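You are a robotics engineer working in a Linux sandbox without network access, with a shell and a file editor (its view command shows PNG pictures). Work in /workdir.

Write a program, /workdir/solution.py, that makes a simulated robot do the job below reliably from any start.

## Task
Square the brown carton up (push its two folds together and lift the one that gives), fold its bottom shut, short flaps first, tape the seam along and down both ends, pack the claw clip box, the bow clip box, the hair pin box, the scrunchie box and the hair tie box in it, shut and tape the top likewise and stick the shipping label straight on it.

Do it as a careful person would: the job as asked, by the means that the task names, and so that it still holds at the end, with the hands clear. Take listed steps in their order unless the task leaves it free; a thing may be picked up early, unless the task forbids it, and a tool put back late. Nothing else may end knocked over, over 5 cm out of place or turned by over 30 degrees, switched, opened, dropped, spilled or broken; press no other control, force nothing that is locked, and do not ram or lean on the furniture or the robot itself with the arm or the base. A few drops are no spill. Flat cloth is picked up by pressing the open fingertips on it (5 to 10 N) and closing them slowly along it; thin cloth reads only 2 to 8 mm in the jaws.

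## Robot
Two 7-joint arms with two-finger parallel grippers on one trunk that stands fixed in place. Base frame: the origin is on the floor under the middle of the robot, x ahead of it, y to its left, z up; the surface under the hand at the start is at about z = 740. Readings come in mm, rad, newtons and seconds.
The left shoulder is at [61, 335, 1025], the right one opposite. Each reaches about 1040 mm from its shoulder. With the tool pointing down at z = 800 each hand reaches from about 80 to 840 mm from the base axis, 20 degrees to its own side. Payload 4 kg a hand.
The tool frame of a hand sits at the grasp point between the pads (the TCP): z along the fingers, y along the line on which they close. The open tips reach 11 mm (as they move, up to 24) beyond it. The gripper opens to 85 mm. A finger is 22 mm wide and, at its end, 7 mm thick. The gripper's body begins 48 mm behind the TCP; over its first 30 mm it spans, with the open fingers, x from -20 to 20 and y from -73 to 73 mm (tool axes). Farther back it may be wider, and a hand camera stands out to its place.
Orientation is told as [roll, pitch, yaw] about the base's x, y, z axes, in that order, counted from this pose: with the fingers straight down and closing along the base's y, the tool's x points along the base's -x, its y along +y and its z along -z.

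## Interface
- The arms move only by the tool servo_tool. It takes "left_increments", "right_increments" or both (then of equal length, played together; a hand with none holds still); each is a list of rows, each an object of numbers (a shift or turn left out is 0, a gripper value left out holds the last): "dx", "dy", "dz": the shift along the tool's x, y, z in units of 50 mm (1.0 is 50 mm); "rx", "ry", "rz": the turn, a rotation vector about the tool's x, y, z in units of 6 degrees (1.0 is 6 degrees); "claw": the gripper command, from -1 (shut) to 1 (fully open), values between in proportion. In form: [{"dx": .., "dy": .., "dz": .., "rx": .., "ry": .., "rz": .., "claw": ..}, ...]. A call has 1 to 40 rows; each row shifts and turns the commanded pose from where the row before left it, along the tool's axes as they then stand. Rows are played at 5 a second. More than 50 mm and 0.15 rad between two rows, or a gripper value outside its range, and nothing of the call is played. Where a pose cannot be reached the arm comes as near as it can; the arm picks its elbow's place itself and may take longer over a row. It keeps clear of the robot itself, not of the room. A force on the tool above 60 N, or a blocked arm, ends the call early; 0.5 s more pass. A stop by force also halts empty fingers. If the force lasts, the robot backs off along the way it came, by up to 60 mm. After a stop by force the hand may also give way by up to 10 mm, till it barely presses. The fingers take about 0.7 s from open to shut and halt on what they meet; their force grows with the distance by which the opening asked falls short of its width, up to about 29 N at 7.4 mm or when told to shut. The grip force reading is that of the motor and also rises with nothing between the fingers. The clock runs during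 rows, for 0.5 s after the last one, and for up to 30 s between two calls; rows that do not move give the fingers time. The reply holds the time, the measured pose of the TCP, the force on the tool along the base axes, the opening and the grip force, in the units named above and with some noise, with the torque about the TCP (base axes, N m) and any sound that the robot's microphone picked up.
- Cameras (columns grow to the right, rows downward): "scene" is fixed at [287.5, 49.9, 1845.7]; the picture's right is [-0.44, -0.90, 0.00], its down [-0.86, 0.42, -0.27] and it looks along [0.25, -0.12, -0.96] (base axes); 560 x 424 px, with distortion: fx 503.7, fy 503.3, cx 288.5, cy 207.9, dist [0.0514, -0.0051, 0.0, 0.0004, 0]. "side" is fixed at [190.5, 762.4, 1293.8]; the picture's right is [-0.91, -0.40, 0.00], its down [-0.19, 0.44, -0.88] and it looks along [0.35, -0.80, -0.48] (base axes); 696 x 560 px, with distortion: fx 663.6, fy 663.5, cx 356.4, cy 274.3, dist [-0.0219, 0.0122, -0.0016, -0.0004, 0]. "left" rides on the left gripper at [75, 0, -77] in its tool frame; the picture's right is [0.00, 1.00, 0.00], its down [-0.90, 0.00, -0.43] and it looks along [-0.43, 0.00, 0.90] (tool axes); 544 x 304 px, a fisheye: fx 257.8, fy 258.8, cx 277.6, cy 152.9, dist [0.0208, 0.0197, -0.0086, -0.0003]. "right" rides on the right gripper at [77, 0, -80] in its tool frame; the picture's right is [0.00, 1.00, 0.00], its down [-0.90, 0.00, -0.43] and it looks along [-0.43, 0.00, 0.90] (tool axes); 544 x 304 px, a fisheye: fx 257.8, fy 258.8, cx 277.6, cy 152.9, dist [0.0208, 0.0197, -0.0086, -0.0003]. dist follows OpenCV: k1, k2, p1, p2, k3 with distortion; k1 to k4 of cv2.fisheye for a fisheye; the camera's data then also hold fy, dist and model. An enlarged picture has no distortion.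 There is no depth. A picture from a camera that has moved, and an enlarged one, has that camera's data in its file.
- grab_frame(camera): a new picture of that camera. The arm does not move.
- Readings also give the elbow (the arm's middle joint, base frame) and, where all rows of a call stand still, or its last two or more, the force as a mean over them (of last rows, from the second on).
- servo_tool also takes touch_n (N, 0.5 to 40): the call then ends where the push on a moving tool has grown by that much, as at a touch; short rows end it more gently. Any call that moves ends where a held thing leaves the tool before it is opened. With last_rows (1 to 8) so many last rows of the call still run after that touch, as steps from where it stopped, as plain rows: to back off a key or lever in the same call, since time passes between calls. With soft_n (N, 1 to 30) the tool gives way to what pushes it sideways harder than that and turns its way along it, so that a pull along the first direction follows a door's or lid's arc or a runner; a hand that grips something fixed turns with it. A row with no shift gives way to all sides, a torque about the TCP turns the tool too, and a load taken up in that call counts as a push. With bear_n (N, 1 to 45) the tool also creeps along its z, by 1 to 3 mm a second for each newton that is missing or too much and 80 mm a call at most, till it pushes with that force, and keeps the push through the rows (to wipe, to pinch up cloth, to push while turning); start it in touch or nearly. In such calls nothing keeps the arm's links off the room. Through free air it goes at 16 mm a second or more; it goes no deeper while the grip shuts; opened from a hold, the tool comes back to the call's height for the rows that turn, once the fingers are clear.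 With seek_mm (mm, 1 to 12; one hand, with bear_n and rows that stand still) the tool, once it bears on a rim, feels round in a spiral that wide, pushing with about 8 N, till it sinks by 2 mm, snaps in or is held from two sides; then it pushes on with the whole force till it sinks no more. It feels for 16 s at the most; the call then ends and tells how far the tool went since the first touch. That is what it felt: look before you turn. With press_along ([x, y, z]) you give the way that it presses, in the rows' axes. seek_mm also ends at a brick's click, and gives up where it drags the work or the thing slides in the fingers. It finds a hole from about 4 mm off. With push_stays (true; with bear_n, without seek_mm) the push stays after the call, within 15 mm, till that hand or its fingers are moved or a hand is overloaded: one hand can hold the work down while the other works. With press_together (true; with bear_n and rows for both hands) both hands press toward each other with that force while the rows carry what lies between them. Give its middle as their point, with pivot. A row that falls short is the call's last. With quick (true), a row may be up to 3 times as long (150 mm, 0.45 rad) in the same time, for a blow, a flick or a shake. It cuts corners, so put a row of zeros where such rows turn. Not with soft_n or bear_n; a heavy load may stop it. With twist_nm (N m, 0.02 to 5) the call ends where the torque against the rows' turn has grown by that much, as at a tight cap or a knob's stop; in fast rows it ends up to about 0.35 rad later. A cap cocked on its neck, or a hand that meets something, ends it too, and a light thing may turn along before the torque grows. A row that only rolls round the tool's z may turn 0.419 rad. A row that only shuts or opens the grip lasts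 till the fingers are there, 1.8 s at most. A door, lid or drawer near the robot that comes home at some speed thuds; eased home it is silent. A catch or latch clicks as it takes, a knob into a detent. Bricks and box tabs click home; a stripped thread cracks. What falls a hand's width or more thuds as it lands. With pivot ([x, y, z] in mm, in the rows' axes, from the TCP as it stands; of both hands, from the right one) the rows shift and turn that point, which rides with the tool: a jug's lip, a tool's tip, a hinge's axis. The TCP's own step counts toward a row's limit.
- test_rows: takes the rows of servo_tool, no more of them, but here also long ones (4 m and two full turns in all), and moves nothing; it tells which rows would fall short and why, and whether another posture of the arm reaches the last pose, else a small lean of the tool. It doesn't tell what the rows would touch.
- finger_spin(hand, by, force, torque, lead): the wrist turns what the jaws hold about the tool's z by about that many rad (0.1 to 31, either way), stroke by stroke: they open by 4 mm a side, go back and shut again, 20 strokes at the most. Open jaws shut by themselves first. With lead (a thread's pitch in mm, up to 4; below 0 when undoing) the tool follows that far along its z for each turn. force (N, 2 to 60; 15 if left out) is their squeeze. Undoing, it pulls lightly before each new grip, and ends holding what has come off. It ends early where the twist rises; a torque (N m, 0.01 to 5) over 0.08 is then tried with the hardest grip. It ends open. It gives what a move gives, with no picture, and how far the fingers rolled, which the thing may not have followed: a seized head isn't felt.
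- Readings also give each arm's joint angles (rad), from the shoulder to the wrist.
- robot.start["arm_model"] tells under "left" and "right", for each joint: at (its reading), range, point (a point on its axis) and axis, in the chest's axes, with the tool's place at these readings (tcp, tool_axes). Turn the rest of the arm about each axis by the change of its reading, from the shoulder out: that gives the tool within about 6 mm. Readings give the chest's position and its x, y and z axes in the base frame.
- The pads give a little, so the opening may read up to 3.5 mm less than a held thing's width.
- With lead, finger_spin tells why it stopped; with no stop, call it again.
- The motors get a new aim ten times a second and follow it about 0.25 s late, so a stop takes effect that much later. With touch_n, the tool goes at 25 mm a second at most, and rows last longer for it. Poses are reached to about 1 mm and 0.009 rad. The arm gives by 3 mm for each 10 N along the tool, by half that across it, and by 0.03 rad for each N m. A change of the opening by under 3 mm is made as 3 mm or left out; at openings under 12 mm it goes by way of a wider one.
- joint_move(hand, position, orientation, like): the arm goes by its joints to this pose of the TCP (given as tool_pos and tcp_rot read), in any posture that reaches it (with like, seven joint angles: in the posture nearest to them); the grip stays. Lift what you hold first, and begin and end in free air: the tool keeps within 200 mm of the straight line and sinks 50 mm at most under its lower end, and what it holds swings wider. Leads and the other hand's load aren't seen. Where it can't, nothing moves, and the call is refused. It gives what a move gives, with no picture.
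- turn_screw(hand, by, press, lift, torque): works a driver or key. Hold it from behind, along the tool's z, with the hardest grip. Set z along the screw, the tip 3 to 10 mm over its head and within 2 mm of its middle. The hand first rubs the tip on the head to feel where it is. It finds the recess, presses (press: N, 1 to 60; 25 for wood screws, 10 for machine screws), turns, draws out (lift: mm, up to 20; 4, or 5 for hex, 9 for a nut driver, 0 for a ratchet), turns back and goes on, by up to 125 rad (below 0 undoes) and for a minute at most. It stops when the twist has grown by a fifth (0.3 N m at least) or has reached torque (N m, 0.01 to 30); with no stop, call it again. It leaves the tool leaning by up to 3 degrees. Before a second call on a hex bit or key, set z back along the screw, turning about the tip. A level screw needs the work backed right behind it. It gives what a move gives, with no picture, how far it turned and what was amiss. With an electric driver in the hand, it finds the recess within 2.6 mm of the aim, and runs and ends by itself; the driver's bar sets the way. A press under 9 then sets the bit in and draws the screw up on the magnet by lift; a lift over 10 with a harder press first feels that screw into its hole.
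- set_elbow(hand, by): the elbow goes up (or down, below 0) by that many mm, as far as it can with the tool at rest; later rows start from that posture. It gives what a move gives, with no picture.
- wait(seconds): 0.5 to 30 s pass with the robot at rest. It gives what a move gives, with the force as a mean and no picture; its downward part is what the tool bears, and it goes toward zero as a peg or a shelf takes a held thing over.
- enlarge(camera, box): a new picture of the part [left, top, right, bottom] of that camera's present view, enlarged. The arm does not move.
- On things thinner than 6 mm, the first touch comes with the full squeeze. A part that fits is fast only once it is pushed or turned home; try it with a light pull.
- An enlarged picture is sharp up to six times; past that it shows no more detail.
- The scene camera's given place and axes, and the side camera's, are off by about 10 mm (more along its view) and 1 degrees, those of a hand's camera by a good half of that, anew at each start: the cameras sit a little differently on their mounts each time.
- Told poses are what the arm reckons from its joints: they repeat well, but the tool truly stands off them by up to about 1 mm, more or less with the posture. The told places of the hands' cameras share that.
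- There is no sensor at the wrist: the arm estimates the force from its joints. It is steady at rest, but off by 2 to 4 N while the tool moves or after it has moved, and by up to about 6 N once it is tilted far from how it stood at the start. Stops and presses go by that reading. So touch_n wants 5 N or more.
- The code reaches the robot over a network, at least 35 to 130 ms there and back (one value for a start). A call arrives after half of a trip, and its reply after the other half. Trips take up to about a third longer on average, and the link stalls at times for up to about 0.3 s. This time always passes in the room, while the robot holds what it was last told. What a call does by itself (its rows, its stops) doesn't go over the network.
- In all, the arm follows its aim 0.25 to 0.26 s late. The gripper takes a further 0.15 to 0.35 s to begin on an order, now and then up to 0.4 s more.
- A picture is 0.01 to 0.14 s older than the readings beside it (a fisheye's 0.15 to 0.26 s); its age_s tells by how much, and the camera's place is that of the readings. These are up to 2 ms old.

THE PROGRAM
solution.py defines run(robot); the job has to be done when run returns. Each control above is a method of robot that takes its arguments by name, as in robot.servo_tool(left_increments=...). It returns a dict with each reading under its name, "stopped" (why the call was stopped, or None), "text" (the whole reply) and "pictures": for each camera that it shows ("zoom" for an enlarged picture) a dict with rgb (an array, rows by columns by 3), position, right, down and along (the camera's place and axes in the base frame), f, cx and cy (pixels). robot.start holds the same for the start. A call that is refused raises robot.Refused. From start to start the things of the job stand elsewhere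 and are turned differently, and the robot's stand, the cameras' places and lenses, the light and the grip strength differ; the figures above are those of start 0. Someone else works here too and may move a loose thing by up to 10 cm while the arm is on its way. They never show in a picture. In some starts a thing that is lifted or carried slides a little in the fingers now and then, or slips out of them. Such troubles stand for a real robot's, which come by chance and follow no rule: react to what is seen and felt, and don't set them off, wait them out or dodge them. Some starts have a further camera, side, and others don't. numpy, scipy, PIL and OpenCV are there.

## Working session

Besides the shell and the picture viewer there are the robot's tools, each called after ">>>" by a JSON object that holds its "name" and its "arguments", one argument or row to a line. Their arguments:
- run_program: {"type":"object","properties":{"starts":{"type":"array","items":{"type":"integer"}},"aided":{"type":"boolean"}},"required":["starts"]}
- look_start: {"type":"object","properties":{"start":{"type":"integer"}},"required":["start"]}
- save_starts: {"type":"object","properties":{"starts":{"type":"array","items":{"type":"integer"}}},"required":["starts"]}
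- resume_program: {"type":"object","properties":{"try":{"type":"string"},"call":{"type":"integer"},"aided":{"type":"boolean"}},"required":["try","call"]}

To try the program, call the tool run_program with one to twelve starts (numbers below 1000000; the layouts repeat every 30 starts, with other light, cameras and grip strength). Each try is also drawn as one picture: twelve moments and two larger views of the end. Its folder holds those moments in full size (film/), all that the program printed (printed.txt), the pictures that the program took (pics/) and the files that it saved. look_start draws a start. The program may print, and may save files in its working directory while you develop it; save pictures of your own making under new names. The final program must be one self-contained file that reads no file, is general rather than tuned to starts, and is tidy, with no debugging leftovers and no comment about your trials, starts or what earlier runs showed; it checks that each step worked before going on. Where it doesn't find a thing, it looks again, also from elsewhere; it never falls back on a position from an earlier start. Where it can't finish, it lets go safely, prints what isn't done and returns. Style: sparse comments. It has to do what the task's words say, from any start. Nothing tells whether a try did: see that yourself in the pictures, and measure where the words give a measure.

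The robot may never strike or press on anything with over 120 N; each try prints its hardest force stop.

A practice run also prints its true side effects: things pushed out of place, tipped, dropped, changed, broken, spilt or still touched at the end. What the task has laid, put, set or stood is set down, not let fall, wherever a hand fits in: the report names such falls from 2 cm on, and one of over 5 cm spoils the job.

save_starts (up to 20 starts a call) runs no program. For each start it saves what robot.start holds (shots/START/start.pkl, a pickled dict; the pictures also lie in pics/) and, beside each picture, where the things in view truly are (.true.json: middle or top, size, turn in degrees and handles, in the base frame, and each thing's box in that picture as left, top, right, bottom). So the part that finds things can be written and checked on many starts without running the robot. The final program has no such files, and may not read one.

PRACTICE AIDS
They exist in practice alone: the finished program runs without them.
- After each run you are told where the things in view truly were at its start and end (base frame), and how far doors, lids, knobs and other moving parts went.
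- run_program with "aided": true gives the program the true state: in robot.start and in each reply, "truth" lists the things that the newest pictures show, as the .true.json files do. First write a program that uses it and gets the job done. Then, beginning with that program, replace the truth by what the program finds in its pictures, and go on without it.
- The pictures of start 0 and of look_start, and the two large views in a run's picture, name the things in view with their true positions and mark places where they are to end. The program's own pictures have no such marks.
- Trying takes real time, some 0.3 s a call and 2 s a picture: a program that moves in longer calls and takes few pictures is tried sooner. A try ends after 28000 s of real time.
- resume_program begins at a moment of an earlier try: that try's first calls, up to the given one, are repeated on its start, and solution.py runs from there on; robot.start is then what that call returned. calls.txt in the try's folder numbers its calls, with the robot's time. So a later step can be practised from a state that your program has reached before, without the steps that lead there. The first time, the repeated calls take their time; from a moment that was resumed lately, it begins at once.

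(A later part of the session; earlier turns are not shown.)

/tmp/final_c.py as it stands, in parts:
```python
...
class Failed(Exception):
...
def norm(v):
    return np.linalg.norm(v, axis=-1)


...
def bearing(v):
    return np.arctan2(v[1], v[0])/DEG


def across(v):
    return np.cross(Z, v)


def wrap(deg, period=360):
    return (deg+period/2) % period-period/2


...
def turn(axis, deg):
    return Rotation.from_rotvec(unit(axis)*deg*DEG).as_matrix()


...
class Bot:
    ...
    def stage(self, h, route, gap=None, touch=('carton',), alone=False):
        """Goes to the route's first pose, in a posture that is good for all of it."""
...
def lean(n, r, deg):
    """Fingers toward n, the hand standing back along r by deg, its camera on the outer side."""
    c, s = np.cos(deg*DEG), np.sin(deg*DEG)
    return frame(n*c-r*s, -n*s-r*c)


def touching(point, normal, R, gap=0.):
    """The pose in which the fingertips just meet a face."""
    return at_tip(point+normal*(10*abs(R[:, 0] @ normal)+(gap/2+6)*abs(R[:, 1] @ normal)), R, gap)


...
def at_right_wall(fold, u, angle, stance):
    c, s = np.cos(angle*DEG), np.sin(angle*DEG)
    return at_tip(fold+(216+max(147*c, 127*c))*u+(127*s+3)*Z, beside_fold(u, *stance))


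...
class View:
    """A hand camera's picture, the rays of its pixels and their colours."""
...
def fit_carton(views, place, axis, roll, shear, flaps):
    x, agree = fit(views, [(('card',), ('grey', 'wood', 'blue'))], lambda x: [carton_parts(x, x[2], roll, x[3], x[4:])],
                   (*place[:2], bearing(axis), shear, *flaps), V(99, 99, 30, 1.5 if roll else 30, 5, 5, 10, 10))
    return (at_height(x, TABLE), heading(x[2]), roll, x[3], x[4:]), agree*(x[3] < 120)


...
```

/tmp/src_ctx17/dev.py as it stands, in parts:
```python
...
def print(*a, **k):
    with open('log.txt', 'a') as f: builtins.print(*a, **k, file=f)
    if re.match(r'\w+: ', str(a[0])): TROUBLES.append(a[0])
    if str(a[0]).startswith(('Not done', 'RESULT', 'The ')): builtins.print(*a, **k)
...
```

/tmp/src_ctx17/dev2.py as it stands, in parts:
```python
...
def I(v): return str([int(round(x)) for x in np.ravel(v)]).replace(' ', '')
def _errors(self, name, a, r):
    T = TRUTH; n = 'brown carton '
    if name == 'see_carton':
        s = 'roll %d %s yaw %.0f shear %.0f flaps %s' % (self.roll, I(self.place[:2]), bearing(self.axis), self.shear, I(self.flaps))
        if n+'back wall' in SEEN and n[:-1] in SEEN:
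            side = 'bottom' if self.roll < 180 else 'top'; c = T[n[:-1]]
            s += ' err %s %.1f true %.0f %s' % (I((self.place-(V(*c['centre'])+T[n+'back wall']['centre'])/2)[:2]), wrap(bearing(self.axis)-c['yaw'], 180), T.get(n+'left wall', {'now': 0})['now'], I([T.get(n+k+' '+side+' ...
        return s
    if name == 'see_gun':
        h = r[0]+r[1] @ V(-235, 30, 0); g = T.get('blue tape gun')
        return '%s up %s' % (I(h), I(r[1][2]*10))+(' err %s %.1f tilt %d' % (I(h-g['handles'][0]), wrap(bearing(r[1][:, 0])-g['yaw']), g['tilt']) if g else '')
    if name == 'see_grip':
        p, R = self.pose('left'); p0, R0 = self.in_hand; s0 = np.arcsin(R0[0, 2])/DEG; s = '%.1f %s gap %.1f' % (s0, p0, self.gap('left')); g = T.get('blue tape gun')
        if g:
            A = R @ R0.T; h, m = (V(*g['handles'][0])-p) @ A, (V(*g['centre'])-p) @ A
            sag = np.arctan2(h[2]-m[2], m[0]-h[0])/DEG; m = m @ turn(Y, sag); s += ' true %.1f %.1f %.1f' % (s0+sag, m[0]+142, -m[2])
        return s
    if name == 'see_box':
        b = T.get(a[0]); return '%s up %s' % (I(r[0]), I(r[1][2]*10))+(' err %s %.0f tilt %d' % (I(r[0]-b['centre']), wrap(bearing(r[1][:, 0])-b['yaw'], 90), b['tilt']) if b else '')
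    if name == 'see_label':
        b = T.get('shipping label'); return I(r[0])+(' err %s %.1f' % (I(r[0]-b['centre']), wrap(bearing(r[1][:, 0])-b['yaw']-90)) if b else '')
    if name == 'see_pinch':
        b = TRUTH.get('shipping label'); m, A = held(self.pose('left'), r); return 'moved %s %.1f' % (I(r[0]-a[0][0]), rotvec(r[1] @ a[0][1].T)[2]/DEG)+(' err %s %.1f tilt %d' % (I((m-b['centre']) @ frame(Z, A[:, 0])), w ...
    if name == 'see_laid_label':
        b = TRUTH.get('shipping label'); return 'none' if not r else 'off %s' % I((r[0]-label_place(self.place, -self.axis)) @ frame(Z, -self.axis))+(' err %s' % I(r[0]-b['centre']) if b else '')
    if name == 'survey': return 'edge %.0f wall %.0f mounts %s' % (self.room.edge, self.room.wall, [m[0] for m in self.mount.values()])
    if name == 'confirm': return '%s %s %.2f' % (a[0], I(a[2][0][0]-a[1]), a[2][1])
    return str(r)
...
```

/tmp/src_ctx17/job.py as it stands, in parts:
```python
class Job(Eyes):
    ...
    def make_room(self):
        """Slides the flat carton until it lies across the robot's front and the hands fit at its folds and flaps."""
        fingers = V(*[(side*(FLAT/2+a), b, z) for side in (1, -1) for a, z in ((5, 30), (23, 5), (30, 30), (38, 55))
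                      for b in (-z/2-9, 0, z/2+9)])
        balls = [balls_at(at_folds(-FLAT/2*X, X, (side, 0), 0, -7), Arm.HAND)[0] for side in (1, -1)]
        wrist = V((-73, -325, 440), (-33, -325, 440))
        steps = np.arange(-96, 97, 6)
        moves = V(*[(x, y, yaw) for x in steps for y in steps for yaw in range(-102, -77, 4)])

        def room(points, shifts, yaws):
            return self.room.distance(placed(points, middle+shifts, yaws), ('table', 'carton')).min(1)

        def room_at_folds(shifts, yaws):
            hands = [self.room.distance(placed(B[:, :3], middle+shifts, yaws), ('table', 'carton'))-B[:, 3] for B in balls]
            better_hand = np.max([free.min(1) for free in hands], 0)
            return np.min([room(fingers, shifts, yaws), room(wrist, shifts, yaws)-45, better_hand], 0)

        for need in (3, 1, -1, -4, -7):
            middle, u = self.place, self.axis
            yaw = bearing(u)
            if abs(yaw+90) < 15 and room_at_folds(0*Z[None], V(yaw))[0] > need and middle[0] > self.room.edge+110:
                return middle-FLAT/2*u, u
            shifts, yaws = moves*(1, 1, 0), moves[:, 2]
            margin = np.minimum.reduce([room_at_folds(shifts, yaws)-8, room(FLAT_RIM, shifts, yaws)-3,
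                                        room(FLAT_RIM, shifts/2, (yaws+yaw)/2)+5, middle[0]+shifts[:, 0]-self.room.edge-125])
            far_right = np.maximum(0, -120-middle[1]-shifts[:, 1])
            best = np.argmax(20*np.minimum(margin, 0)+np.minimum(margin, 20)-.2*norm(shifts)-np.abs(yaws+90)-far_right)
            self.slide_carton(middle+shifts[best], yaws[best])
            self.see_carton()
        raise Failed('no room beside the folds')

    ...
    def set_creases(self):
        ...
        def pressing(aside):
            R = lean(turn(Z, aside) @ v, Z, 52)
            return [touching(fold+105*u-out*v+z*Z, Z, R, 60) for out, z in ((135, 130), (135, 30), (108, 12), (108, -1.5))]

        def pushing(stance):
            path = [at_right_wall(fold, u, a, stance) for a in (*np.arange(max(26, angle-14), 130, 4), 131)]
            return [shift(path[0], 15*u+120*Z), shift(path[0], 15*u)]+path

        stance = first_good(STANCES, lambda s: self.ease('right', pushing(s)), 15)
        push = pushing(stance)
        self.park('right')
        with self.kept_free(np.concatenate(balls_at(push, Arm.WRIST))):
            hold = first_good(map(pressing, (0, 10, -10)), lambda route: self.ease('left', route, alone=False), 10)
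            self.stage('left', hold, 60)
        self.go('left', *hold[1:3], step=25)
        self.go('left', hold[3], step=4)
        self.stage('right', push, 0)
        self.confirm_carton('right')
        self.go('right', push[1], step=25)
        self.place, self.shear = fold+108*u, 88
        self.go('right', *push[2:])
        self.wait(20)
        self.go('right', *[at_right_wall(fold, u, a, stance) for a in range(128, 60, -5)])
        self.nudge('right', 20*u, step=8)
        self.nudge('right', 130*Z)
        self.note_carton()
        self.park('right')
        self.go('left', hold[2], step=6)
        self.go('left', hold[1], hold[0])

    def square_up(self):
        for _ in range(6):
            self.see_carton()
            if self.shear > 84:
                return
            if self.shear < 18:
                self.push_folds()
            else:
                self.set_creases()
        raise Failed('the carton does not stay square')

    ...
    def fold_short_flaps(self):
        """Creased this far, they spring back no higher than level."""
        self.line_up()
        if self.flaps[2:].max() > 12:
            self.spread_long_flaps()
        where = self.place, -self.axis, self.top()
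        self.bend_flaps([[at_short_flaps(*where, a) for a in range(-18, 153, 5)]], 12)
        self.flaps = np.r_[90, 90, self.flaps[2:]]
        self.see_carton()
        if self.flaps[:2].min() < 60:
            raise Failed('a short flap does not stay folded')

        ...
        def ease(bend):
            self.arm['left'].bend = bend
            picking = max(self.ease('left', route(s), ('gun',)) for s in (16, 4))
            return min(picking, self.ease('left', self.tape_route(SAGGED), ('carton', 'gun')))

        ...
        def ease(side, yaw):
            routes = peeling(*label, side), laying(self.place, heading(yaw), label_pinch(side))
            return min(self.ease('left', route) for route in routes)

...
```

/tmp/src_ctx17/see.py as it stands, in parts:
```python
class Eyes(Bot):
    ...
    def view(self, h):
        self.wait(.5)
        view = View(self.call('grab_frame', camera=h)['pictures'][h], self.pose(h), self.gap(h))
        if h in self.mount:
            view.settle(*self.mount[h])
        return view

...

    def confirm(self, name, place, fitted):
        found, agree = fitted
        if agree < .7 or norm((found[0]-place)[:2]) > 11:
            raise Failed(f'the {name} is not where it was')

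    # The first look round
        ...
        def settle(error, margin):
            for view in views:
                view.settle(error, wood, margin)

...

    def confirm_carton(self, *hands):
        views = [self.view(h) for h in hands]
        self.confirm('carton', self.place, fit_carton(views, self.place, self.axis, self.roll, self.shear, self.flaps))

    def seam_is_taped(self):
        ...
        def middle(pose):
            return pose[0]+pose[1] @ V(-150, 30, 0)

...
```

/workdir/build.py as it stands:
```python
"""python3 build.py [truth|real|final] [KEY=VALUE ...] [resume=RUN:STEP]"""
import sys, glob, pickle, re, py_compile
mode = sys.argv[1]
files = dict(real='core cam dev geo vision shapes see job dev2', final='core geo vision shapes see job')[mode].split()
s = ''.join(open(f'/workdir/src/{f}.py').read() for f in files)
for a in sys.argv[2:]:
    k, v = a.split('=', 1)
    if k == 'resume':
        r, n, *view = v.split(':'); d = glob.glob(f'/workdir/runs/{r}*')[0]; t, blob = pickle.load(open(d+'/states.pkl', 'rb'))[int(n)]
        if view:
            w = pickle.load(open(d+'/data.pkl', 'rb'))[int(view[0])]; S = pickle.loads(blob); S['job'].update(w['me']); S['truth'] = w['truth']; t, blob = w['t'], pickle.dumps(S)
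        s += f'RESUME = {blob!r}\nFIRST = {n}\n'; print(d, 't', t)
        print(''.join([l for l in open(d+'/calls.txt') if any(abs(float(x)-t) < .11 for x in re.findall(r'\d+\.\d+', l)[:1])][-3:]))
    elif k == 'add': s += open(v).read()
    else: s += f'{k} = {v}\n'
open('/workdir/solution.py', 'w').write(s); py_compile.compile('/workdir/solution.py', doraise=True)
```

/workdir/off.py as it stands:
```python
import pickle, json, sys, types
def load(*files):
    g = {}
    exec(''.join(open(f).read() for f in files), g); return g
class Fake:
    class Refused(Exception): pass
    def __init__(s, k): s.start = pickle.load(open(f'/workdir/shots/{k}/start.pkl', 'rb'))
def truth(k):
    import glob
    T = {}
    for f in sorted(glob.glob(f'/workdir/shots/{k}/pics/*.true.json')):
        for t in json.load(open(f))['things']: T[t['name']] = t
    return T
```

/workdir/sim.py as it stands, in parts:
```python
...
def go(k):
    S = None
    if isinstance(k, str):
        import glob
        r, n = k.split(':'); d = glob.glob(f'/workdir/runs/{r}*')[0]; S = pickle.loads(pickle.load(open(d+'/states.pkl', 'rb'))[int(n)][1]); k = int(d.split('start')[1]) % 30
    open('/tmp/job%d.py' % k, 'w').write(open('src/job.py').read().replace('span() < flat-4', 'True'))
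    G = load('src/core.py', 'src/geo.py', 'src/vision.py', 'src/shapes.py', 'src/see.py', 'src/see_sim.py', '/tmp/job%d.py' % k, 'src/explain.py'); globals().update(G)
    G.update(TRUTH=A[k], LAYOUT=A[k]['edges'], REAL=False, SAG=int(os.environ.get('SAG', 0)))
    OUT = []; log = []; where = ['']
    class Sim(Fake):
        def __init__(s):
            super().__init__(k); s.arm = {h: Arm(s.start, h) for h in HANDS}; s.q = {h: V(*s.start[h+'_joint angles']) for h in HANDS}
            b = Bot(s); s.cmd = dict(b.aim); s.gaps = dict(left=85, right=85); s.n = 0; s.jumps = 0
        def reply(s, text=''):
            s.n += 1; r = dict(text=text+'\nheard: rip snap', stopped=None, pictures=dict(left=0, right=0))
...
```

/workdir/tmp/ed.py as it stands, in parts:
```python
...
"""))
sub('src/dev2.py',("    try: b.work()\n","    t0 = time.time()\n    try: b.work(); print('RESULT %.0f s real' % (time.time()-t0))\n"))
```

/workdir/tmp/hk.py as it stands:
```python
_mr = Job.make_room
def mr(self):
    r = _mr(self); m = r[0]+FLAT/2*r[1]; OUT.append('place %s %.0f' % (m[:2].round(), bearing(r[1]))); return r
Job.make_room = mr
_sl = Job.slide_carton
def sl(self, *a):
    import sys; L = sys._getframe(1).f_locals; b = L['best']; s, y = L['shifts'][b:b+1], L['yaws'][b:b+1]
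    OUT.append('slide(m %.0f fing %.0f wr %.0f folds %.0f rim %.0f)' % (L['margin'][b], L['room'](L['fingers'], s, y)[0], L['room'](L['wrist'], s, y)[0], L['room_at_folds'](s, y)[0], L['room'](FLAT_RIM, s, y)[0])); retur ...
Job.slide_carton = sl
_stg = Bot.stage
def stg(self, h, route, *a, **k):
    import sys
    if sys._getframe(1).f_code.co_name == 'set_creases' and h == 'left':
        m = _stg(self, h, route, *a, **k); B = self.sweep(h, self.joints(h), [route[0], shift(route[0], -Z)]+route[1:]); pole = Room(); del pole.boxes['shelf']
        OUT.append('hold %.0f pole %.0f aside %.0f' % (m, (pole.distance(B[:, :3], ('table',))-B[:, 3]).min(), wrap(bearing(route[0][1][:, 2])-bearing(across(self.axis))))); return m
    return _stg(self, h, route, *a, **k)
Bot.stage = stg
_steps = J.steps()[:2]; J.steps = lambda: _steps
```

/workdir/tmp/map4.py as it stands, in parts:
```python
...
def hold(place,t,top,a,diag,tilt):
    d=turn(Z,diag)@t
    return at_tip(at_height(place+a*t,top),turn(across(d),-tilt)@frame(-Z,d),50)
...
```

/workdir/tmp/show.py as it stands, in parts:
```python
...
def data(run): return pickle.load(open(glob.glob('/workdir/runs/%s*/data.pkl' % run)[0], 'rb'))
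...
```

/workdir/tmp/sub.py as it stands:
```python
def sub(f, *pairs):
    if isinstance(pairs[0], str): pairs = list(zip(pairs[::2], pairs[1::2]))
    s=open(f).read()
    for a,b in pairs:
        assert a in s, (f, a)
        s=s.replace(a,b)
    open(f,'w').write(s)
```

View /workdir/tmp/m.png

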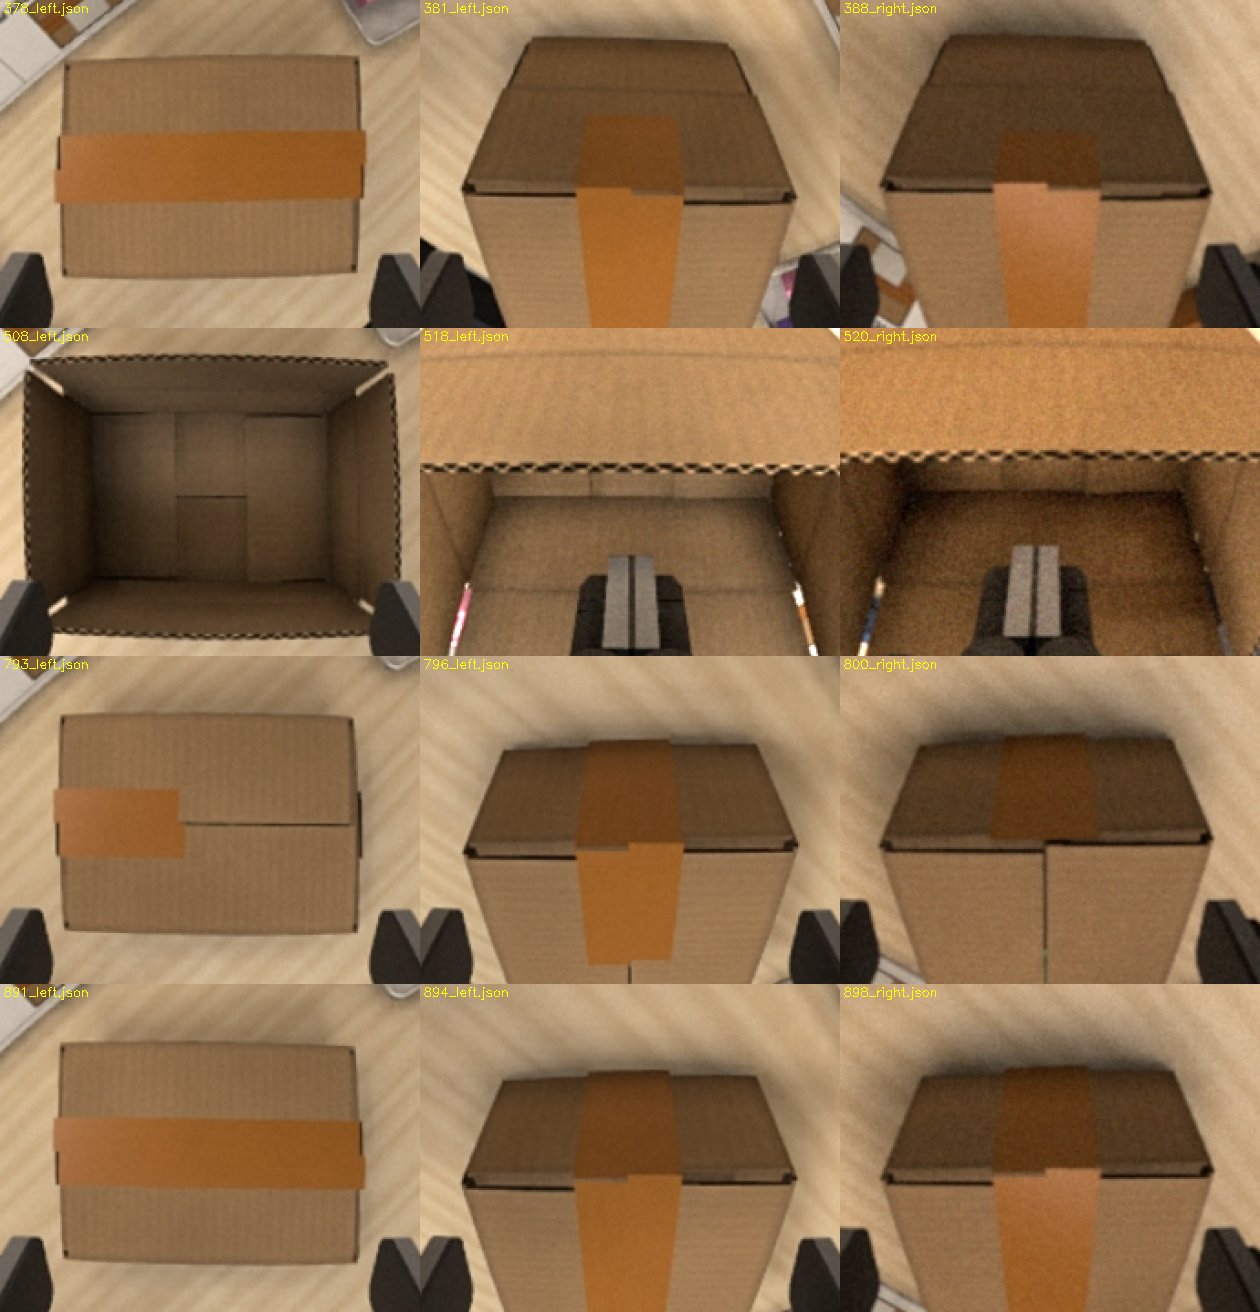

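```bash
cd /workdir && cat > tmp/e.py <<'EOF'
from sub import sub
sub('src/job.py',
"""        steps = np.arange(-96, 97, 6)
""", """        steps, nearest = np.arange(-96, 97, 6), max(self.room.edge+110, 360)
""",
"> need and middle[0] > self.room.edge+110:", "> need and middle[0] > nearest:",
"middle[0]+shifts[:, 0]-self.room.edge-125])", "middle[0]+shifts[:, 0]-nearest-15])",
"""        def pushing(stance):
            path = [at_right_wall(fold, u, a, stance) for a in (*np.arange(max(26, angle-14), 130, 4), 131)]
""", """        def pushing(stance):
            path = [at_right_wall(fold, u, a, stance) for a in (*np.arange(np.clip(26, angle-14, angle-2), 130, 4), 131)]
""",
"""        self.stage('right', push, 0)
        self.confirm_carton('right')
""", """        self.stage('right', push, 0)
        angle = min(angle, self.confirm_carton('right', within=max(14, angle/3))[3])
        if angle < 17:
            raise Failed('the carton has sunk flat again')
        push = pushing(stance)
""",
"if self.shear < 18:", "if self.shear < 20:",
"if self.flaps[2:].max() > 12:", "if self.flaps[2:].max() > 4:")
sub('src/see.py',
"""    def confirm(self, name, place, fitted):
        found, agree = fitted
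        if agree < .7 or norm((found[0]-place)[:2]) > 11:
            raise Failed(f'the {name} is not where it was')
""", """    def confirm(self, name, place, fitted, within=11):
        found, agree = fitted
        if agree < .7 or norm((found[0]-place)[:2]) > within:
            raise Failed(f'the {name} is not where it was')
        return found
""",
"""    def confirm_carton(self, *hands):
        views = [self.view(h) for h in hands]
        self.confirm('carton', self.place, fit_carton(views, self.place, self.axis, self.roll, self.shear, self.flaps))
""", """    def confirm_carton(self, *hands, within=11):
        fitted = fit_carton([self.view(h) for h in hands], self.place, self.axis, self.roll, self.shear, self.flaps)
        return self.confirm('carton', self.place, fitted, within)
""")
sub('src/dev2.py', "return '%s %s %.2f' % (a[0], I(a[2][0][0]-a[1]), a[2][1])", "return '%s %s %.2f' % (a[0], I(a[2][0][0]-a[1]), a[2][1])+(' sh %.0f' % a[2][0][3] if a[0] == 'carton' else '')")
EOF
PYTHONPATH=tmp python3 tmp/e.py
cat > tmp/d2.py <<'EOF'
import sys, pickle, json, glob; sys.path.insert(0,'/workdir')
from off import *
G=load(*[f'src/{f}.py' for f in 'core geo vision shapes'.split()]); globals().update(G)
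out=[]
for f in sorted(glob.glob('runs/0[89]*/data.pkl'))[-45:]:
    for d in pickle.load(open(f,'rb')):
        m=d['me']
        if d['tag'].startswith('confirm') and d['hand']=='right' and m['roll']==0 and 17<m['shear']<84 and d['gap']<5:
            v=View(d['pic'],d['pose'],d['gap']); v.settle(*m['mount']['right'])
            s,a=fit_carton([v],m['place'],m['axis'],0,m['shear'],m['flaps']); out.append('%.0f>%.0f(%.0f)'%(m['shear'],s[3],norm((s[0]-m['place'])[:2])))
print(' '.join(out))
EOF
python3 tmp/d2.py
```

```text
34>38(3) 33>34(2) 32>32(3) 32>21(12) 20>11(15) 36>40(8) 31>33(1) 32>33(3) 32>33(3) 32>33(2) 33>33(0) 32>33(3) 33>33(2) 33>35(1)
```

```bash
cd /workdir && grep -l "square_up: the carton is not where" runs/*/log.txt runs/*/printed.txt; f=$(grep -l "square_up: the carton is not where" runs/09*/log.txt runs/08*/log.txt | tail -3); for x in $f; do echo $x; sed -n '/^#1/,/^#2/p' $x | cut -c1-170; done
```

```text
runs/097_start343/log.txt
runs/097_start343/printed.txt
runs/101_start452/printed.txt
runs/097_start343/log.txt
#1 square the carton up t=91
    jm r [ 435. -128.  948.] [ 0.8  0.4  0.6  1.7  2.7 -1.1 -1.8]
    jm r [ 430. -378. 1110.] [ 0.9  0.3  1.4  1.5  2.9 -1.6 -2.7]
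    set_elbow
    see_carton @12 roll 0 [430,-56] yaw -98 shear 2 flaps [-1,0,-4,1] err [1,2] 0.2 true 2 [0,0,0,0] [98]
    jm r [ 419. -261. 1003.] [ 1.1  0.4  1.4  1.8  2.6 -1.3 -2.8]
    jm r [ 412. -185.  914.] [ 1.3  0.7  1.4  2.   2.4 -1.2 -2.9]
    confirm carton [1,-2,0] 0.96
    set_elbow
    see_carton @15 roll 0 [407,-51] yaw -90 shear 2 flaps [-1,0,-2,1] err [0,2] 0.7 true 2 [0,0,0,0] [98]
    jm r [ 402. -306.  985.] [ 0.8  0.6  1.4  1.8  2.5 -1.5 -2.4]
    jm r [ 406. -282.  890.] [ 0.9  0.9  1.7  2.1  2.1 -1.6 -1.9]
    confirm carton [1,-1,0] 0.98
push_folds t=182 l[-2,1,2] r[1,0,-3] bw=148 lw=32 rw=32 | c[407,13,742] y-91 t0
    set_elbow
    jm l [ 557.  139. 1104.] [-0.2  0.4 -1.   1.3  0.5  1.3  0.6]
    jm l [ 304.  -47. 1049.] [ 0.3  0.7 -1.5  1.4  0.8  1.6  1.4]
    see_carton @18 roll 0 [407,-50] yaw -91 shear 32 flaps [0,0,10,2] err [1,0] 0.5 true 32 [0,0,0,0] [95]
    set_elbow
    jm r [ 616. -193. 1129.] [ 0.4  0.2  0.4  1.6  2.3 -0.8 -2.3]
    jm r [ 708. -186. 1165.] [ 0.1  0.3 -0.1  1.8  1.7 -0.2 -1.8]
    jm r [ 653. -262. 1035.] [-0.2  0.4 -0.6  1.8  1.1  0.4 -1.3]
    jm r [ 406. -244.  943.] [-0.6  0.5 -1.1  1.9  0.5  1.1 -0.8]
    confirm carton [6,-11,0] 0.94
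set_creases t=221 l[-2,1,10] r[-1,-2,-2] bw=160 lw=20 | c[417,14,742] y-93 t0
square_up t=221 l[-2,1,10] r[-1,-2,-2] bw=160 lw=20 | c[417,14,742] y-93 t0
square_up: the carton is not where it was
    see_carton @20 roll 0 [414,-56] yaw -93 shear 20 flaps [0,0,11,6] err [1,0] 0.4 true 20 [0,0,0,1] [97]
    confirm carton [10,-11,0] 0.92
set_creases t=259 l[-2,0,6] r[-1,-2,-3] bw=170 lw=10 | c[432,12,742] y-96 t0
square_up t=259 l[-2,0,6] r[-1,-2,-3] bw=170 lw=10 | c[432,12,742] y-96 t0
square_up: the carton is not where it was
    see_carton @22 roll 0 [424,-62] yaw -96 shear 11 flaps [0,-1,6,5] err [0,0] 0.4 true 10 [1,0,0,1] [98]
    jm r [ 394. -283.  989.] [-0.5  0.3 -0.6  1.8 -0.1  1.2  0. ]
    jm r [ 401. -292.  890.] [-0.2  0.3 -0.1  2.1 -0.4  0.8  0.3]
    confirm carton [2,-1,0] 0.95
push_folds t=328 l[-1,1,1] r[1,-2,-3] bw=144 lw=36 rw=36 | c[428,-11,742] y-96 t0
    see_carton @25 roll 0 [424,-70] yaw -95 shear 36 flaps [1,-3,11,5] err [2,1] 0.8 true 36 [1,0,0,1] [96]
    jm l [ 305.  -11. 1075.] [ 1.  -0.1 -0.1  2.2  0.6  0.5  0.7]
    jm l [284.   4. 951.] [ 1.1  0.3 -0.4  2.2  1.   0.9  1. ]
    confirm carton [-4,-7,0] 0.95
set_creases t=390 l[-2,2,1] r[-1,-1,-2] bw=90 lw=90 rw=90 | c[429,-11,742] y-96 t0
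    see_carton @27 roll 0 [428,-11] yaw -95 shear 90 flaps [1,1,16,4] err [-1,0] 0.8 true 90 [1,0,0,1] [89]
square_up t=395 l[0,1,1] r[0,0,-1] bw=90 lw=90 rw=90 | c[429,-11,742] y-96 t0
#2 turn it bottom up t=395
#10 pack the hair pin box t=1166
    see_carton @80 roll 270 [484,-45] yaw -133 shear 90 flaps [2,0,-30,-30] err [-1,-1] -0.6 true 90 [1,0,-28,-31] [93]
    see_box @81 [630,-339,754] up [0,0,10] err [-1,-2,0] -0 tilt 0 [98]
    confirm hair pin box [2,1,0] 0.98
    confirm carton [-1,-3,0] 0.90
    see_carton @84 roll 270 [484,-45] yaw -133 shear 90 flaps [2,0,-30,-30] err [-1,-1] -0.5 true 90 [1,0,-28,-31] [92]
pack t=1214 l[-1,2,0] r[-2,-1,-3] bbf=90 btf=-31 bw=90 ftf=-28 ltf=1 lw=90 rw=90 | c[542,-96,787] y-132 t90
#11 pack the scrunchie box t=1214
    see_carton @85 roll 270 [484,-45] yaw -133 shear 90 flaps [2,0,-30,-30] err [-1,-1] -0.5 true 90 [1,0,-28,-31] [92]
    see_box @86 [516,-328,761] up [0,0,10] err [-1,-2,0] -0 tilt 0 [98]
    confirm scrunchie box [-1,2,0] 0.83
    confirm carton [-1,-3,0] 0.91
    see_carton @89 roll 270 [484,-44] yaw -133 shear 90 flaps [3,-1,-30,-30] err [-1,0] -0.7 true 90 [1,0,-28,-31] [91]
pack t=1257 l[-1,2,1] r[-2,-1,-3] bbf=90 btf=-31 bw=90 ftf=-28 ltf=1 lw=90 rw=90 | c[542,-96,787] y-132 t90
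#12 pack the hair tie box t=1257
    see_carton @90 roll 270 [483,-45] yaw -133 shear 90 flaps [2,0,-30,-30] err [-2,-1] -0.6 true 90 [1,0,-28,-31] [92]
    jm r [ 547. -176. 1179.] [ 0.2  0.  -0.5  1.7  0.8  0.9 -1.1]
    jm r [ 575. -277.  912.] [-0.2  0.4 -0.4  1.9  0.6  0.4 -0.7]
    see_box @91 [612,-277,758] up [0,0,10] err [-2,-2,0] -0 tilt 0 [98]
    confirm hair tie box [0,-1,0] 0.97
    confirm carton [2,1,0] 0.94
    see_carton @94 roll 270 [485,-46] yaw -132 shear 90 flaps [2,1,-28,-31] err [0,-2] -0.3 true 90 [1,0,-28,-31] [90]
pack t=1304 l[0,2,1] r[0,-2,-1] btf=-31 bw=90 ftf=-28 ltf=1 lw=90 rbf=90 rw=90 | c[542,-96,787] y-132 t90
#13 fold the short top flaps t=1304
    see_carton @95 roll 270 [485,-42] yaw -132 shear 90 flaps [2,0,-29,-31] err [0,2] -0.0 true 90 [1,0,-28,-31] [92]
    jm r [ 374. -323. 1107.] [-1.   0.1 -1.   1.6 -0.   1.5 -0.6]
    jm r [ 323. -264. 1098.] [-1.3  0.  -1.2  1.7 -0.2  1.6 -1.3]
    jm r [ 396. -142. 1007.] [-1.8 -0.5 -1.9  1.7 -0.5  1.4 -2.3]
    confirm carton [-1,-1,0] 0.90
    set_elbow
    see_carton @98 roll 270 [485,-41] yaw -132 shear 90 flaps [90,90,-30,-30] err [-1,2] 0.0 true 90 [92,89,-28,-31] [91]
fold_short_flaps t=1367 l[-2,1,1] r[-2,-2,-2] bbf=90 btf=-31 bw=90 ftf=-28 ltf=92 lw=90 rtf=89 rw=90 | c[543,-94,787] y-132 t90
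#14 fold the long top flaps t=1367
    see_carton @99 roll 270 [486,-40] yaw -132 shear 90 flaps [90,90,-31,-29] err [0,3] -0.1 true 90 [92,89,-28,-31] [91]
    jm l [ 400. -105. 1123.] [ 0.5  0.1 -0.3  2.  -0.7  0.3 -0.4]
    jm l [ 385.  -38. 1131.] [ 0.2 -0.1 -0.8  2.2 -1.2 -0.3 -0.9]
    jm l [ 368.   66. 1009.] [-0.4  0.7 -1.8  1.9 -2.2 -1.3 -0.9]
    confirm carton [0,-3,0] 0.87
    see_carton @102 roll 270 [486,-42] yaw -132 shear 90 flaps [90,90,50,50] err [1,0] 0.3 true 90 [91,89,49,51] [96]
fold_long_flaps t=1418 l[-1,2,2] r[0,-1,-3] bbf=90 btf=51 bw=90 ftf=49 lbf=90 ltf=91 lw=90 rtf=89 | c[543,-94,787] y-132 t90
#15 tape the top t=1418
    see_carton @103 roll 270 [486,-42] yaw -132 shear 90 flaps [90,90,49,50] err [1,1] 0.3 true 90 [91,89,49,51] [96]
    see_gun @104 [386,272,769] up [0,0,10] err [-1,1,0] 1.1 tilt 0 [98]
    jm l [ 471.  270. 1047.] [-1.   0.5 -1.5  1.7 -2.7 -1.2 -1.3]
    jm l [ 457.  234. 1114.] [-1.   0.3 -1.7  1.7 -2.6 -1.2 -0.6]
    jm l [ 431.  181. 1160.] [-1.1  0.1 -1.8  1.7 -2.6 -1.3  0.1]
    jm l [ 456.  267. 1050.] [-0.9  0.5 -1.8  1.9 -2.2 -1.2  1. ]
    jm l [436. 259. 912.] [-0.8  0.9 -1.7  2.2 -1.8 -1.2  1.9]
    confirm tape gun [1,-1,0] 0.97
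take_gun t=1461 l[-1,2,-4] r[0,-1,-1] bbf=90 btf=51 bw=90 lbf=90 ltf=91 lw=90 | c[543,-94,787] y-132 t90
    jm l [ 553.  124. 1112.] [-0.5  0.9 -2.   1.8 -1.7 -1.5  1.4]
    jm l [ 592.   12. 1220.] [-0.   1.  -2.1  1.4 -1.3 -1.7  0.8]
    jm l [ 492.  -49. 1240.] [-0.1  0.8 -2.1  1.6 -1.5 -1.6  0. ]
    jm l [ 389.  -81. 1213.] [-0.1  0.7 -2.   1.8 -1.6 -1.4 -0.8]
    jm l [ 302.  -79. 1149.] [-0.1  0.5 -2.   2.  -1.7 -1.2 -1.6]
    see_grip @106 38.5 [-191.1   30.     2.2] gap 22.0 true 38.6 190.9 2.2 []
    jm r [ 442. -302. 1188.] [-1.9 -0.1 -1.9  1.4  0.   1.5  0.2]
    jm r [ 446. -229. 1260.] [-1.2 -0.  -1.6  1.3  0.2  1.5  0. ]
    jm r [ 525. -178. 1196.] [-0.5  0.4 -1.2  1.2  0.4  1.5 -0. ]
    jm r [526.   3. 966.] [ 0.3  0.8 -0.8  1.1  0.5  1.4 -0.1]
    confirm carton [0,-3,0] 0.95
hold_seam t=1500 l[-3,0,-1] r[-2,-2,8] btf=90 bw=90 ftf=90 lbf=90 ltf=91 lw=90 rtf=90 | c[543,-93,787] y-132 t90
    see_grip @108 38.6 [-191.3   30.     2.4] gap 22.0 true 38.6 191.0 2.4 []
run_tape t=1560 l[-3,2,-1] r[0,-1,-3] btf=90 fbf=90 ftf=90 ltf=91 lw=90 rtf=90 rw=90 | c[543,-93,787] y-132 t90
put_gun_back t=1583 l[-1,1,1] r[-1,-2,-2] bbf=90 btf=90 bw=90 lbf=90 ltf=91 lw=90 | c[543,-93,787] y-132 t90
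    see_gun @109 [383,271,769] up [0,0,10] err [-1,3,0] 0.3 tilt 0 [99]
    see_carton @110 roll 270 [487,-41] yaw -132 shear 90 flaps [90,90,90,90] err [2,1] 0.4 true 90 [91,90,90,90] [95]
    seam_is_taped @110+3 True [95]
#16 stick the label on t=1607
    see_carton @113 roll 270 [487,-41] yaw -132 shear 90 flaps [90,90,90,90] err [2,1] 0.2 true 90 [91,90,90,90] [95]
    see_label @114 [478,455,815] err [1,2,0] 0.7 [95]
    OTHER POSTURE left [-1.7  1.1 -2.1  2.  -1.6 -0.5  1.6] [-1.4  1.4 -2.4  2.  -1.4 -1.   1.6]
    jm l [ 561.  456. 1243.] [-1.4  1.4 -2.4  2.  -1.4 -1.   1.6]
    REFUSED joint_move left it found no way there; nothing moved [ 528.  600. 1232.] [-1.9  1.2 -1.8  1.9 -1.   0.2  1.1] from [ 562.  456. 1242.] [-1.7  1.1 -2.1  2.  -1
    REFUSED joint_move left it found no way there; nothing moved [ 590.  672. 1210.] [-1.8  1.2 -1.6  1.7 -0.9  0.2  0.9] from [ 562.  456. 1242.] [-1.7  1.1 -2.1  2.  -1
    REFUSED joint_move left it found no way there; nothing moved [ 545.  606. 1211.] [-1.8  1.3 -1.7  1.9 -0.9  0.3  1. ] from [ 562.  456. 1242.] [-1.7  1.1 -2.1  2.  -1
    REFUSED joint_move left it found no way there; nothing moved [ 546.  607. 1209.] [-1.8  1.3 -1.7  1.9 -0.8  0.2  0.9] from [ 562.  456. 1242.] [-1.7  1.1 -2.1  2.  -1
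    jm l [ 552.  585. 1164.] [-1.8  1.3 -1.6  1.9 -0.9  0.3  1.1]
    jm l [391. 533. 945.] [-1.9  1.5 -1.1  1.8 -0.3  1.   0.5]
    confirm label [-2,2,0] 0.96
take_label t=1652 l[-5,-2,4] r[0,-2,-2] ftf=90 rtf=90 rw=90 | c[543,-93,787] y-132 t90
    jm l [285. 591. 841.] [-1.5  0.8 -0.6  1.7  0.1  1.2  0.8]
    jm l [ 208.  794. 1076.] [-1.   0.3 -0.   1.5  0.5  1.3  1.1]
    jm l [ 435.  610. 1015.] [-0.3  0.5 -0.2  1.6  0.9  1.4  1.3]
    jm l [539. 310. 979.] [ 0.4  0.7 -0.4  1.8  1.2  1.5  1.5]
    jm l [408. -38. 940.] [ 1.1  0.8 -0.5  1.9  1.5  1.6  1.7]
    see_pinch @116 moved [-1,2,0] 1.3 err [2,-1,6] -1.6 tilt 35 [97]
    confirm carton [3,-5,0] 0.85
    lab 1 go l [-0.3  0.1 15. ] 17 True L [-2,1,3] [-0.3 -0.1  0.4] 0.4 R [-2,-1,-2] [0.3 0.2 0.4] 
    lab 2 go r [-0.3  0.1 15. ] 17 True L [-2,1,3] [-0.1 -0.2  0.6] 0.4 R [-2,-1,-2] [ 0.6 -0.4  0.1] 
    lab 3 go r [-1.  -0.5 15. ] 27 True L [-2,1,3] [-0.1 -0.2  0.6] 0.4 R [-3,-1,7] [ 1.1 -0.4  4.9] 
    lab 4 go r [-1.  -0.5 15. ] 27 True L [-2,1,3] [-0.1 -0.2  0.6] 0.4 R [-3,-2,5] [ 0.5 -1.2  4.7] 
    lab 5 grip l [-2.4 -0.4 11. ] 15 True L [-3,2,3] [-0.2 -0.1  0.7] 14.1 R [-3,-2,5] [ 0.6 -1.1  4.7] 
    lab 6 go l [-4.5  0.4  2. ] 5 True L [-2,1,3] [-0.2  0.6  0.5] 14.1 R [-3,-2,5] [ 0.5 -1.1  4.7] 
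    lab 7 go l [-4.5  0.4  2. ] 5 True L [0,1,2] [0.1 0.9 1.1] 14.1 R [-3,-2,5] [ 0.5 -1.1  4.7] 
    lab 8 go r [-4.5  0.4  0. ] 0 True L [0,1,2] [0.1 0.7 0.3] 14.1 R [-1,-1,-4] [ 0.1 -0.4  0.7] 
    see_carton @118 roll 270 [487,-41] yaw -132 shear 90 flaps [90,90,90,90] err [2,1] 0.3 true 90 [91,90,90,90] [91]
stick_label t=1728 l[-3,2,2] r[-1,-1,-3] bbf=90 btf=90 bw=90 ftf=90 ltf=91 lw=90 rtf=90 rw=90 | c[543,-93,788] y-132 t90
#17 clear the hands t=1728
RESULT 1493 s real, 2 troubles: square_up: the carton is not where it was; square_up: the carton is not where it was
```

```bash
cd /workdir && cat > tmp/d3.py <<'EOF'
import sys, pickle, json, glob; sys.path.insert(0,'/workdir')
from off import *
G=load(*[f'src/{f}.py' for f in 'core geo vision shapes'.split()]); globals().update(G)
for f in sorted(glob.glob('runs/*/data.pkl')):
    for d in pickle.load(open(f,'rb')):
        m=d.get('me',{})
        if 'aim' in m and d['tag'].startswith('confirm') and d['hand']=='right' and m['roll']==0 and 17<m['shear']<84 and d['gap']<5:
            p,R=m['aim']['left']; print(f[5:-9],'%.0f'%m['shear'],m['place'][:2].round(),'aside %.0f'%wrap(bearing(R[:,2])-bearing(across(m['axis']))), end='; ')
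c=pickle.load(open('runs/103_start452/c0.pkl','rb')); print('\n452', bearing(c['right']))
EOF
python3 tmp/d3.py
```

```text
Traceback (most recent call last):
  File "/workdir/tmp/d3.py", line 5, in <module>
    for d in pickle.load(open(f,'rb')):
             ~~~~~~~~~~~^^^^^^^^^^^^^^
EOFError: Ran out of input
```

```bash
cd /workdir && sed -i "s|for f in sorted(glob.glob('runs/\*/data.pkl')):|import os\nfor f in [f for f in sorted(glob.glob('runs/*/data.pkl')) if os.path.getsize(f)>1000]:|" tmp/d3.py && python3 tmp/d3.py; df -h /workdir | tail -1
```

```text
/dev/vda        252G  5.7G   76G   7% /Traceback (most recent call last):
  File "/workdir/tmp/d3.py", line 6, in <module>
    for d in pickle.load(open(f,'rb')):
             ~~~~~~~~~~~^^^^^^^^^^^^^^
EOFError: Ran out of input
```

```bash
cd /workdir && python3 - <<'EOF'
s=open('tmp/d3.py').read().replace("    for d in pickle.load(open(f,'rb')):","    try: D=pickle.load(open(f,'rb'))\n    except Exception: continue\n    for d in D:")
open('tmp/d3.py','w').write(s)
EOF
python3 tmp/d3.py
```

```text
093_start237 34 [ 401. -179.] aside 0; 097_start330 33 [ 531. -116.] aside -0; 097_start342 32 [ 535. -127.] aside -0; 097_start343 32 [407. -50.] aside 10; 097_start343 20 [414. -56.] aside 0; 097_start343 36 [424. -70.] aside 0; 099_start375 31 [ 444. -111.] aside 0; 099_start376 32 [447. -23.] aside 0; 099_start377 32 [457. -93.] aside 0; 099_start380 32 [ 570. -147.] aside 0; 099_start382 33 [ 456. -149.] aside 0; 099_start383 32 [ 480. -140.] aside 0; 099_start384 33 [452.  15.] aside 0; 099_start386 33 [ 527. -119.] aside 0; 102_start452 32 [417. -92.] aside 0; 
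452 111.12471914607248
```

```bash
cd /workdir && cat > tmp/e.py <<'EOF'
from sub import sub
sub('src/job.py',
"""            R = lean(turn(Z, aside) @ v, Z, 52)
            return [touching(fold+105*u-out*v+z*Z, Z, R, 60) for out, z in ((135, 130), (135, 30), (108, 12), (108, -1.5))]
""", """            R, far = lean(turn(Z, aside) @ v, Z, 52), 139+abs(aside)
            return [touching(fold+105*u-out*v+z*Z, Z, R, 60) for out, z in ((far, 130), (far, 9), (108, 9), (108, -1.5))]
""",
"map(pressing, (0, 10, -10)), lambda route: self.ease('left', route, alone=False), 10)", "map(pressing, (0, 7, -7)), lambda route: self.ease('left', route, alone=False), 0)",
"""        self.go('left', *hold[1:3], step=25)
        self.go('left', hold[3], step=4)
""", """        self.go('left', hold[1], step=25)
        self.go('left', *hold[2:], step=4)
""",
"""        self.go('left', hold[2], step=6)
        self.go('left', hold[1], hold[0])
""", """        self.go('left', hold[2], hold[1], step=6)
        self.go('left', hold[0])
""",
"room(wrist, shifts, yaws)-45", "room(wrist, shifts, yaws)-55")
EOF
PYTHONPATH=tmp python3 tmp/e.py && (HOOK=tmp/hk.py timeout 300 python3 sim.py 1 2 9 10 13 15 27 28 | cut -c1-220); python3 build.py real resume=097_start343:1:19 LAST=2 WATCH=1; grep -n "" runs/097_start343/calls.txt | awk '$2>180 && $2<225' | tr '\n' ';'
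```

```text
1 ok slide(m 7 fing 18 wr 71 folds 15 rim 25) place [ 389. -116.] -82 hold 23 pole 23 aside 0 
2 ok slide(m -5 fing 7 wr 61 folds 3 rim 11) place [398. -35.] -82 hold 25 pole 25 aside 0 
9 ok slide(m 19 fing 36 wr 85 folds 30 rim 22) place [415. -70.] -90 hold 10 pole 10 aside 0 
10 ok slide(m 10 fing 19 wr 81 folds 18 rim 14) place [411. -81.] -90 hold 7 pole 7 aside 0 stg0:l:7:[7 pole/ball4 @0/6]
13 ok place [430. -58.] -98 hold 35 pole 35 aside 0 
15 ok slide(m 3 fing 24 wr 67 folds 11 rim 55) place [ 395. -119.] -86 hold 16 pole 17 aside 0 
27 ok slide(m 2 fing 27 wr 136 folds 10 rim 39) place [ 402. -164.] -78 hold 29 pole 72 aside 0 
28 ok slide(m 2 fing 10 wr 82 folds 10 rim 30) place [412.  14.] -90 hold 13 pole 13 aside 0 
/workdir/runs/097_start343 t 221.3
121 221.3 s wait
122 221.4 s grab_frame

99:99 181.0 s servo_tool;100:100 182.4 s servo_tool;101:101 184.5 s servo_tool;102:102 186.5 s set_elbow;103:103 187.5 s servo_tool;104:104 191.4 s joint_move;105:105 194.7 s joint_move;106:106 196.2 s servo_tool;107:107 197.3 s wait;108:108 197.5 s grab_frame;109:109 199.0 s servo_tool;110:110 200.4 s set_elbow;111:111 201.3 s servo_tool;112:112 203.4 s servo_tool;113:113 205.2 s servo_tool;114:114 206.6 s servo_tool;115:115 207.5 s servo_tool;116:116 211.2 s joint_move;117:117 213.9 s joint_move;118:118 216.5 s joint_move;119:119 219.1 s joint_move;120:120 220.2 s servo_tool;121:121 221.3 s wait;122:122 221.4 s grab_frame;123:123 223.3 s wait;
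```

```bash
cd /workdir && python3 build.py real resume=097_start343:1:18 LAST=2 WATCH=1
```

```text
/workdir/runs/097_start343 t 197.3
107 197.3 s wait
```

>>> {"name": "resume_program", "arguments": {
  "try": "097_start343",
  "call": 108,
  "aided": true
}}

```text
start 343: the program ran to its end; ended at 272 s after 54 calls; force stops 0; side effects: none; picture: runs/106_start343/film.png
truly, at the start (base frame, mm): brown carton middle [440.0, 16.0, 742.0], turned -98.0 degrees; claw clip box middle [645.0, -408.0, 761.0], turned -163.0 degrees; brown carton inside top [401.0, 21.0, 818.0], turned -98.0 degrees; bow clip box middle [550.0, -431.0, 757.0], turned -168.0 degrees; hair pin box middle [632.0, -341.0, 754.0], turned -167.0 degrees; scrunchie box middle [518.0, -331.0, 761.0], turned -161.0 degrees; hair tie box middle [614.0, -280.0, 758.0], turned -164.0 degrees; shipping label middle [477.0, 453.0, 815.0], turned -103.0 degrees; brown carton left wall middle [444.0, 46.0, 748.0], turned to 2.0 degrees (shut 90.0, open 0.0); brown carton left top flap middle [523.0, 34.0, 748.0], turned to 0.0 degrees (shut 90.0, open 0.0); brown carton left bottom flap middle [365.0, 57.0, 748.0], turned to 0.0 degrees (shut 90.0, open 0.0); brown carton front top flap middle [523.0, 4.0, 742.0], turned to 0.0 degrees (shut 90.0, open 0.0); brown carton front bottom flap middle [357.0, 28.0, 742.0], turned to 0.0 degrees (shut 90.0, open 0.0); blue tape gun middle [483.0, 262.0, 769.0], turned -15.0 degrees; brown carton back wall middle [418.0, -133.0, 751.0], turned to 178.0 degrees (shut 90.0, open 0.0); brown carton back top flap middle [501.0, -144.0, 751.0], turned to 0.0 degrees (shut 90.0, open 0.0)
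truly, at the end (base frame, mm): brown carton middle [407.0, 13.0, 742.0], turned -91.0 degrees; claw clip box middle [645.0, -408.0, 761.0], turned -163.0 degrees; brown carton inside top [367.0, 14.0, 819.0], turned -91.0 degrees; bow clip box middle [550.0, -431.0, 757.0], turned -168.0 degrees; hair pin box middle [632.0, -341.0, 754.0], turned -167.0 degrees; scrunchie box middle [518.0, -331.0, 761.0], turned -161.0 degrees; hair tie box middle [614.0, -280.0, 758.0], turned -164.0 degrees; shipping label middle [477.0, 453.0, 815.0], turned -103.0 degrees; brown carton left bottom flap middle [328.0, 57.0, 786.0], turned to -0.0 degrees (shut 90.0, open 0.0); brown carton back bottom flap middle [321.0, -112.0, 826.0], turned to -0.0 degrees (shut 90.0, open 0.0); brown carton front bottom flap middle [323.0, 15.0, 742.0], turned to -0.0 degrees (shut 90.0, open 0.0); brown carton left wall middle [408.0, 56.0, 786.0], turned to 32.5 degrees (shut 90.0, open 0.0); brown carton back wall middle [405.0, -113.0, 826.0], turned to 147.5 degrees (shut 90.0, open 0.0); brown carton right bottom flap middle [325.0, -155.0, 782.0], turned to -0.0 degrees (shut 90.0, open 0.0); brown carton right wall middle [405.0, -156.0, 782.0], turned to 32.5 degrees (shut 90.0, open 0.0); brown carton left top flap middle [488.0, 55.0, 786.0], turned to -0.0 degrees (shut 90.0, open 0.0)
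truly, parts that move: brown carton left wall turns from 90 (shut) to 0 (open) degrees: 2 at the start, 2 to 63.3 on the way, 32.5 at the end; brown carton left top flap turns from 90 (shut) to 0 (open) degrees: 0 at the start, 0 to 0 on the way, -0 at the end; brown carton left bottom flap turns from 90 (shut) to 0 (open) degrees: 0 at the start, 0 to 0 on the way, -0 at the end; brown carton front top flap turns from 90 (shut) to 0 (open) degrees: 0 at the start, 0 to 0 on the way, 0 at the end; brown carton front bottom flap turns from 90 (shut) to 0 (open) degrees: 0 at the start, 0 to 0.1 on the way, -0 at the end; brown carton back wall turns from 90 (shut) to 0 (open) degrees: 178 at the start, 116.8 to 178 on the way, 147.5 at the end; brown carton back top flap turns from 90 (shut) to 0 (open) degrees: 0 at the start, 0 to 0 on the way, -0 at the end; brown carton right bottom flap turns from 90 (shut) to 0 (open) degrees: -0 at the start, -0 to -0 on the way, -0 at the end
Not done: square the carton up
RESULT 98 s real, 18 troubles: square_up: 'Arm' object has no attribute 'refused'; square_up: 'Arm' object has no attribute 'refused'; square_up: 'Arm' object has no attribute 'refused'; square_up: 'Arm' object has no attribute 'refused'
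```

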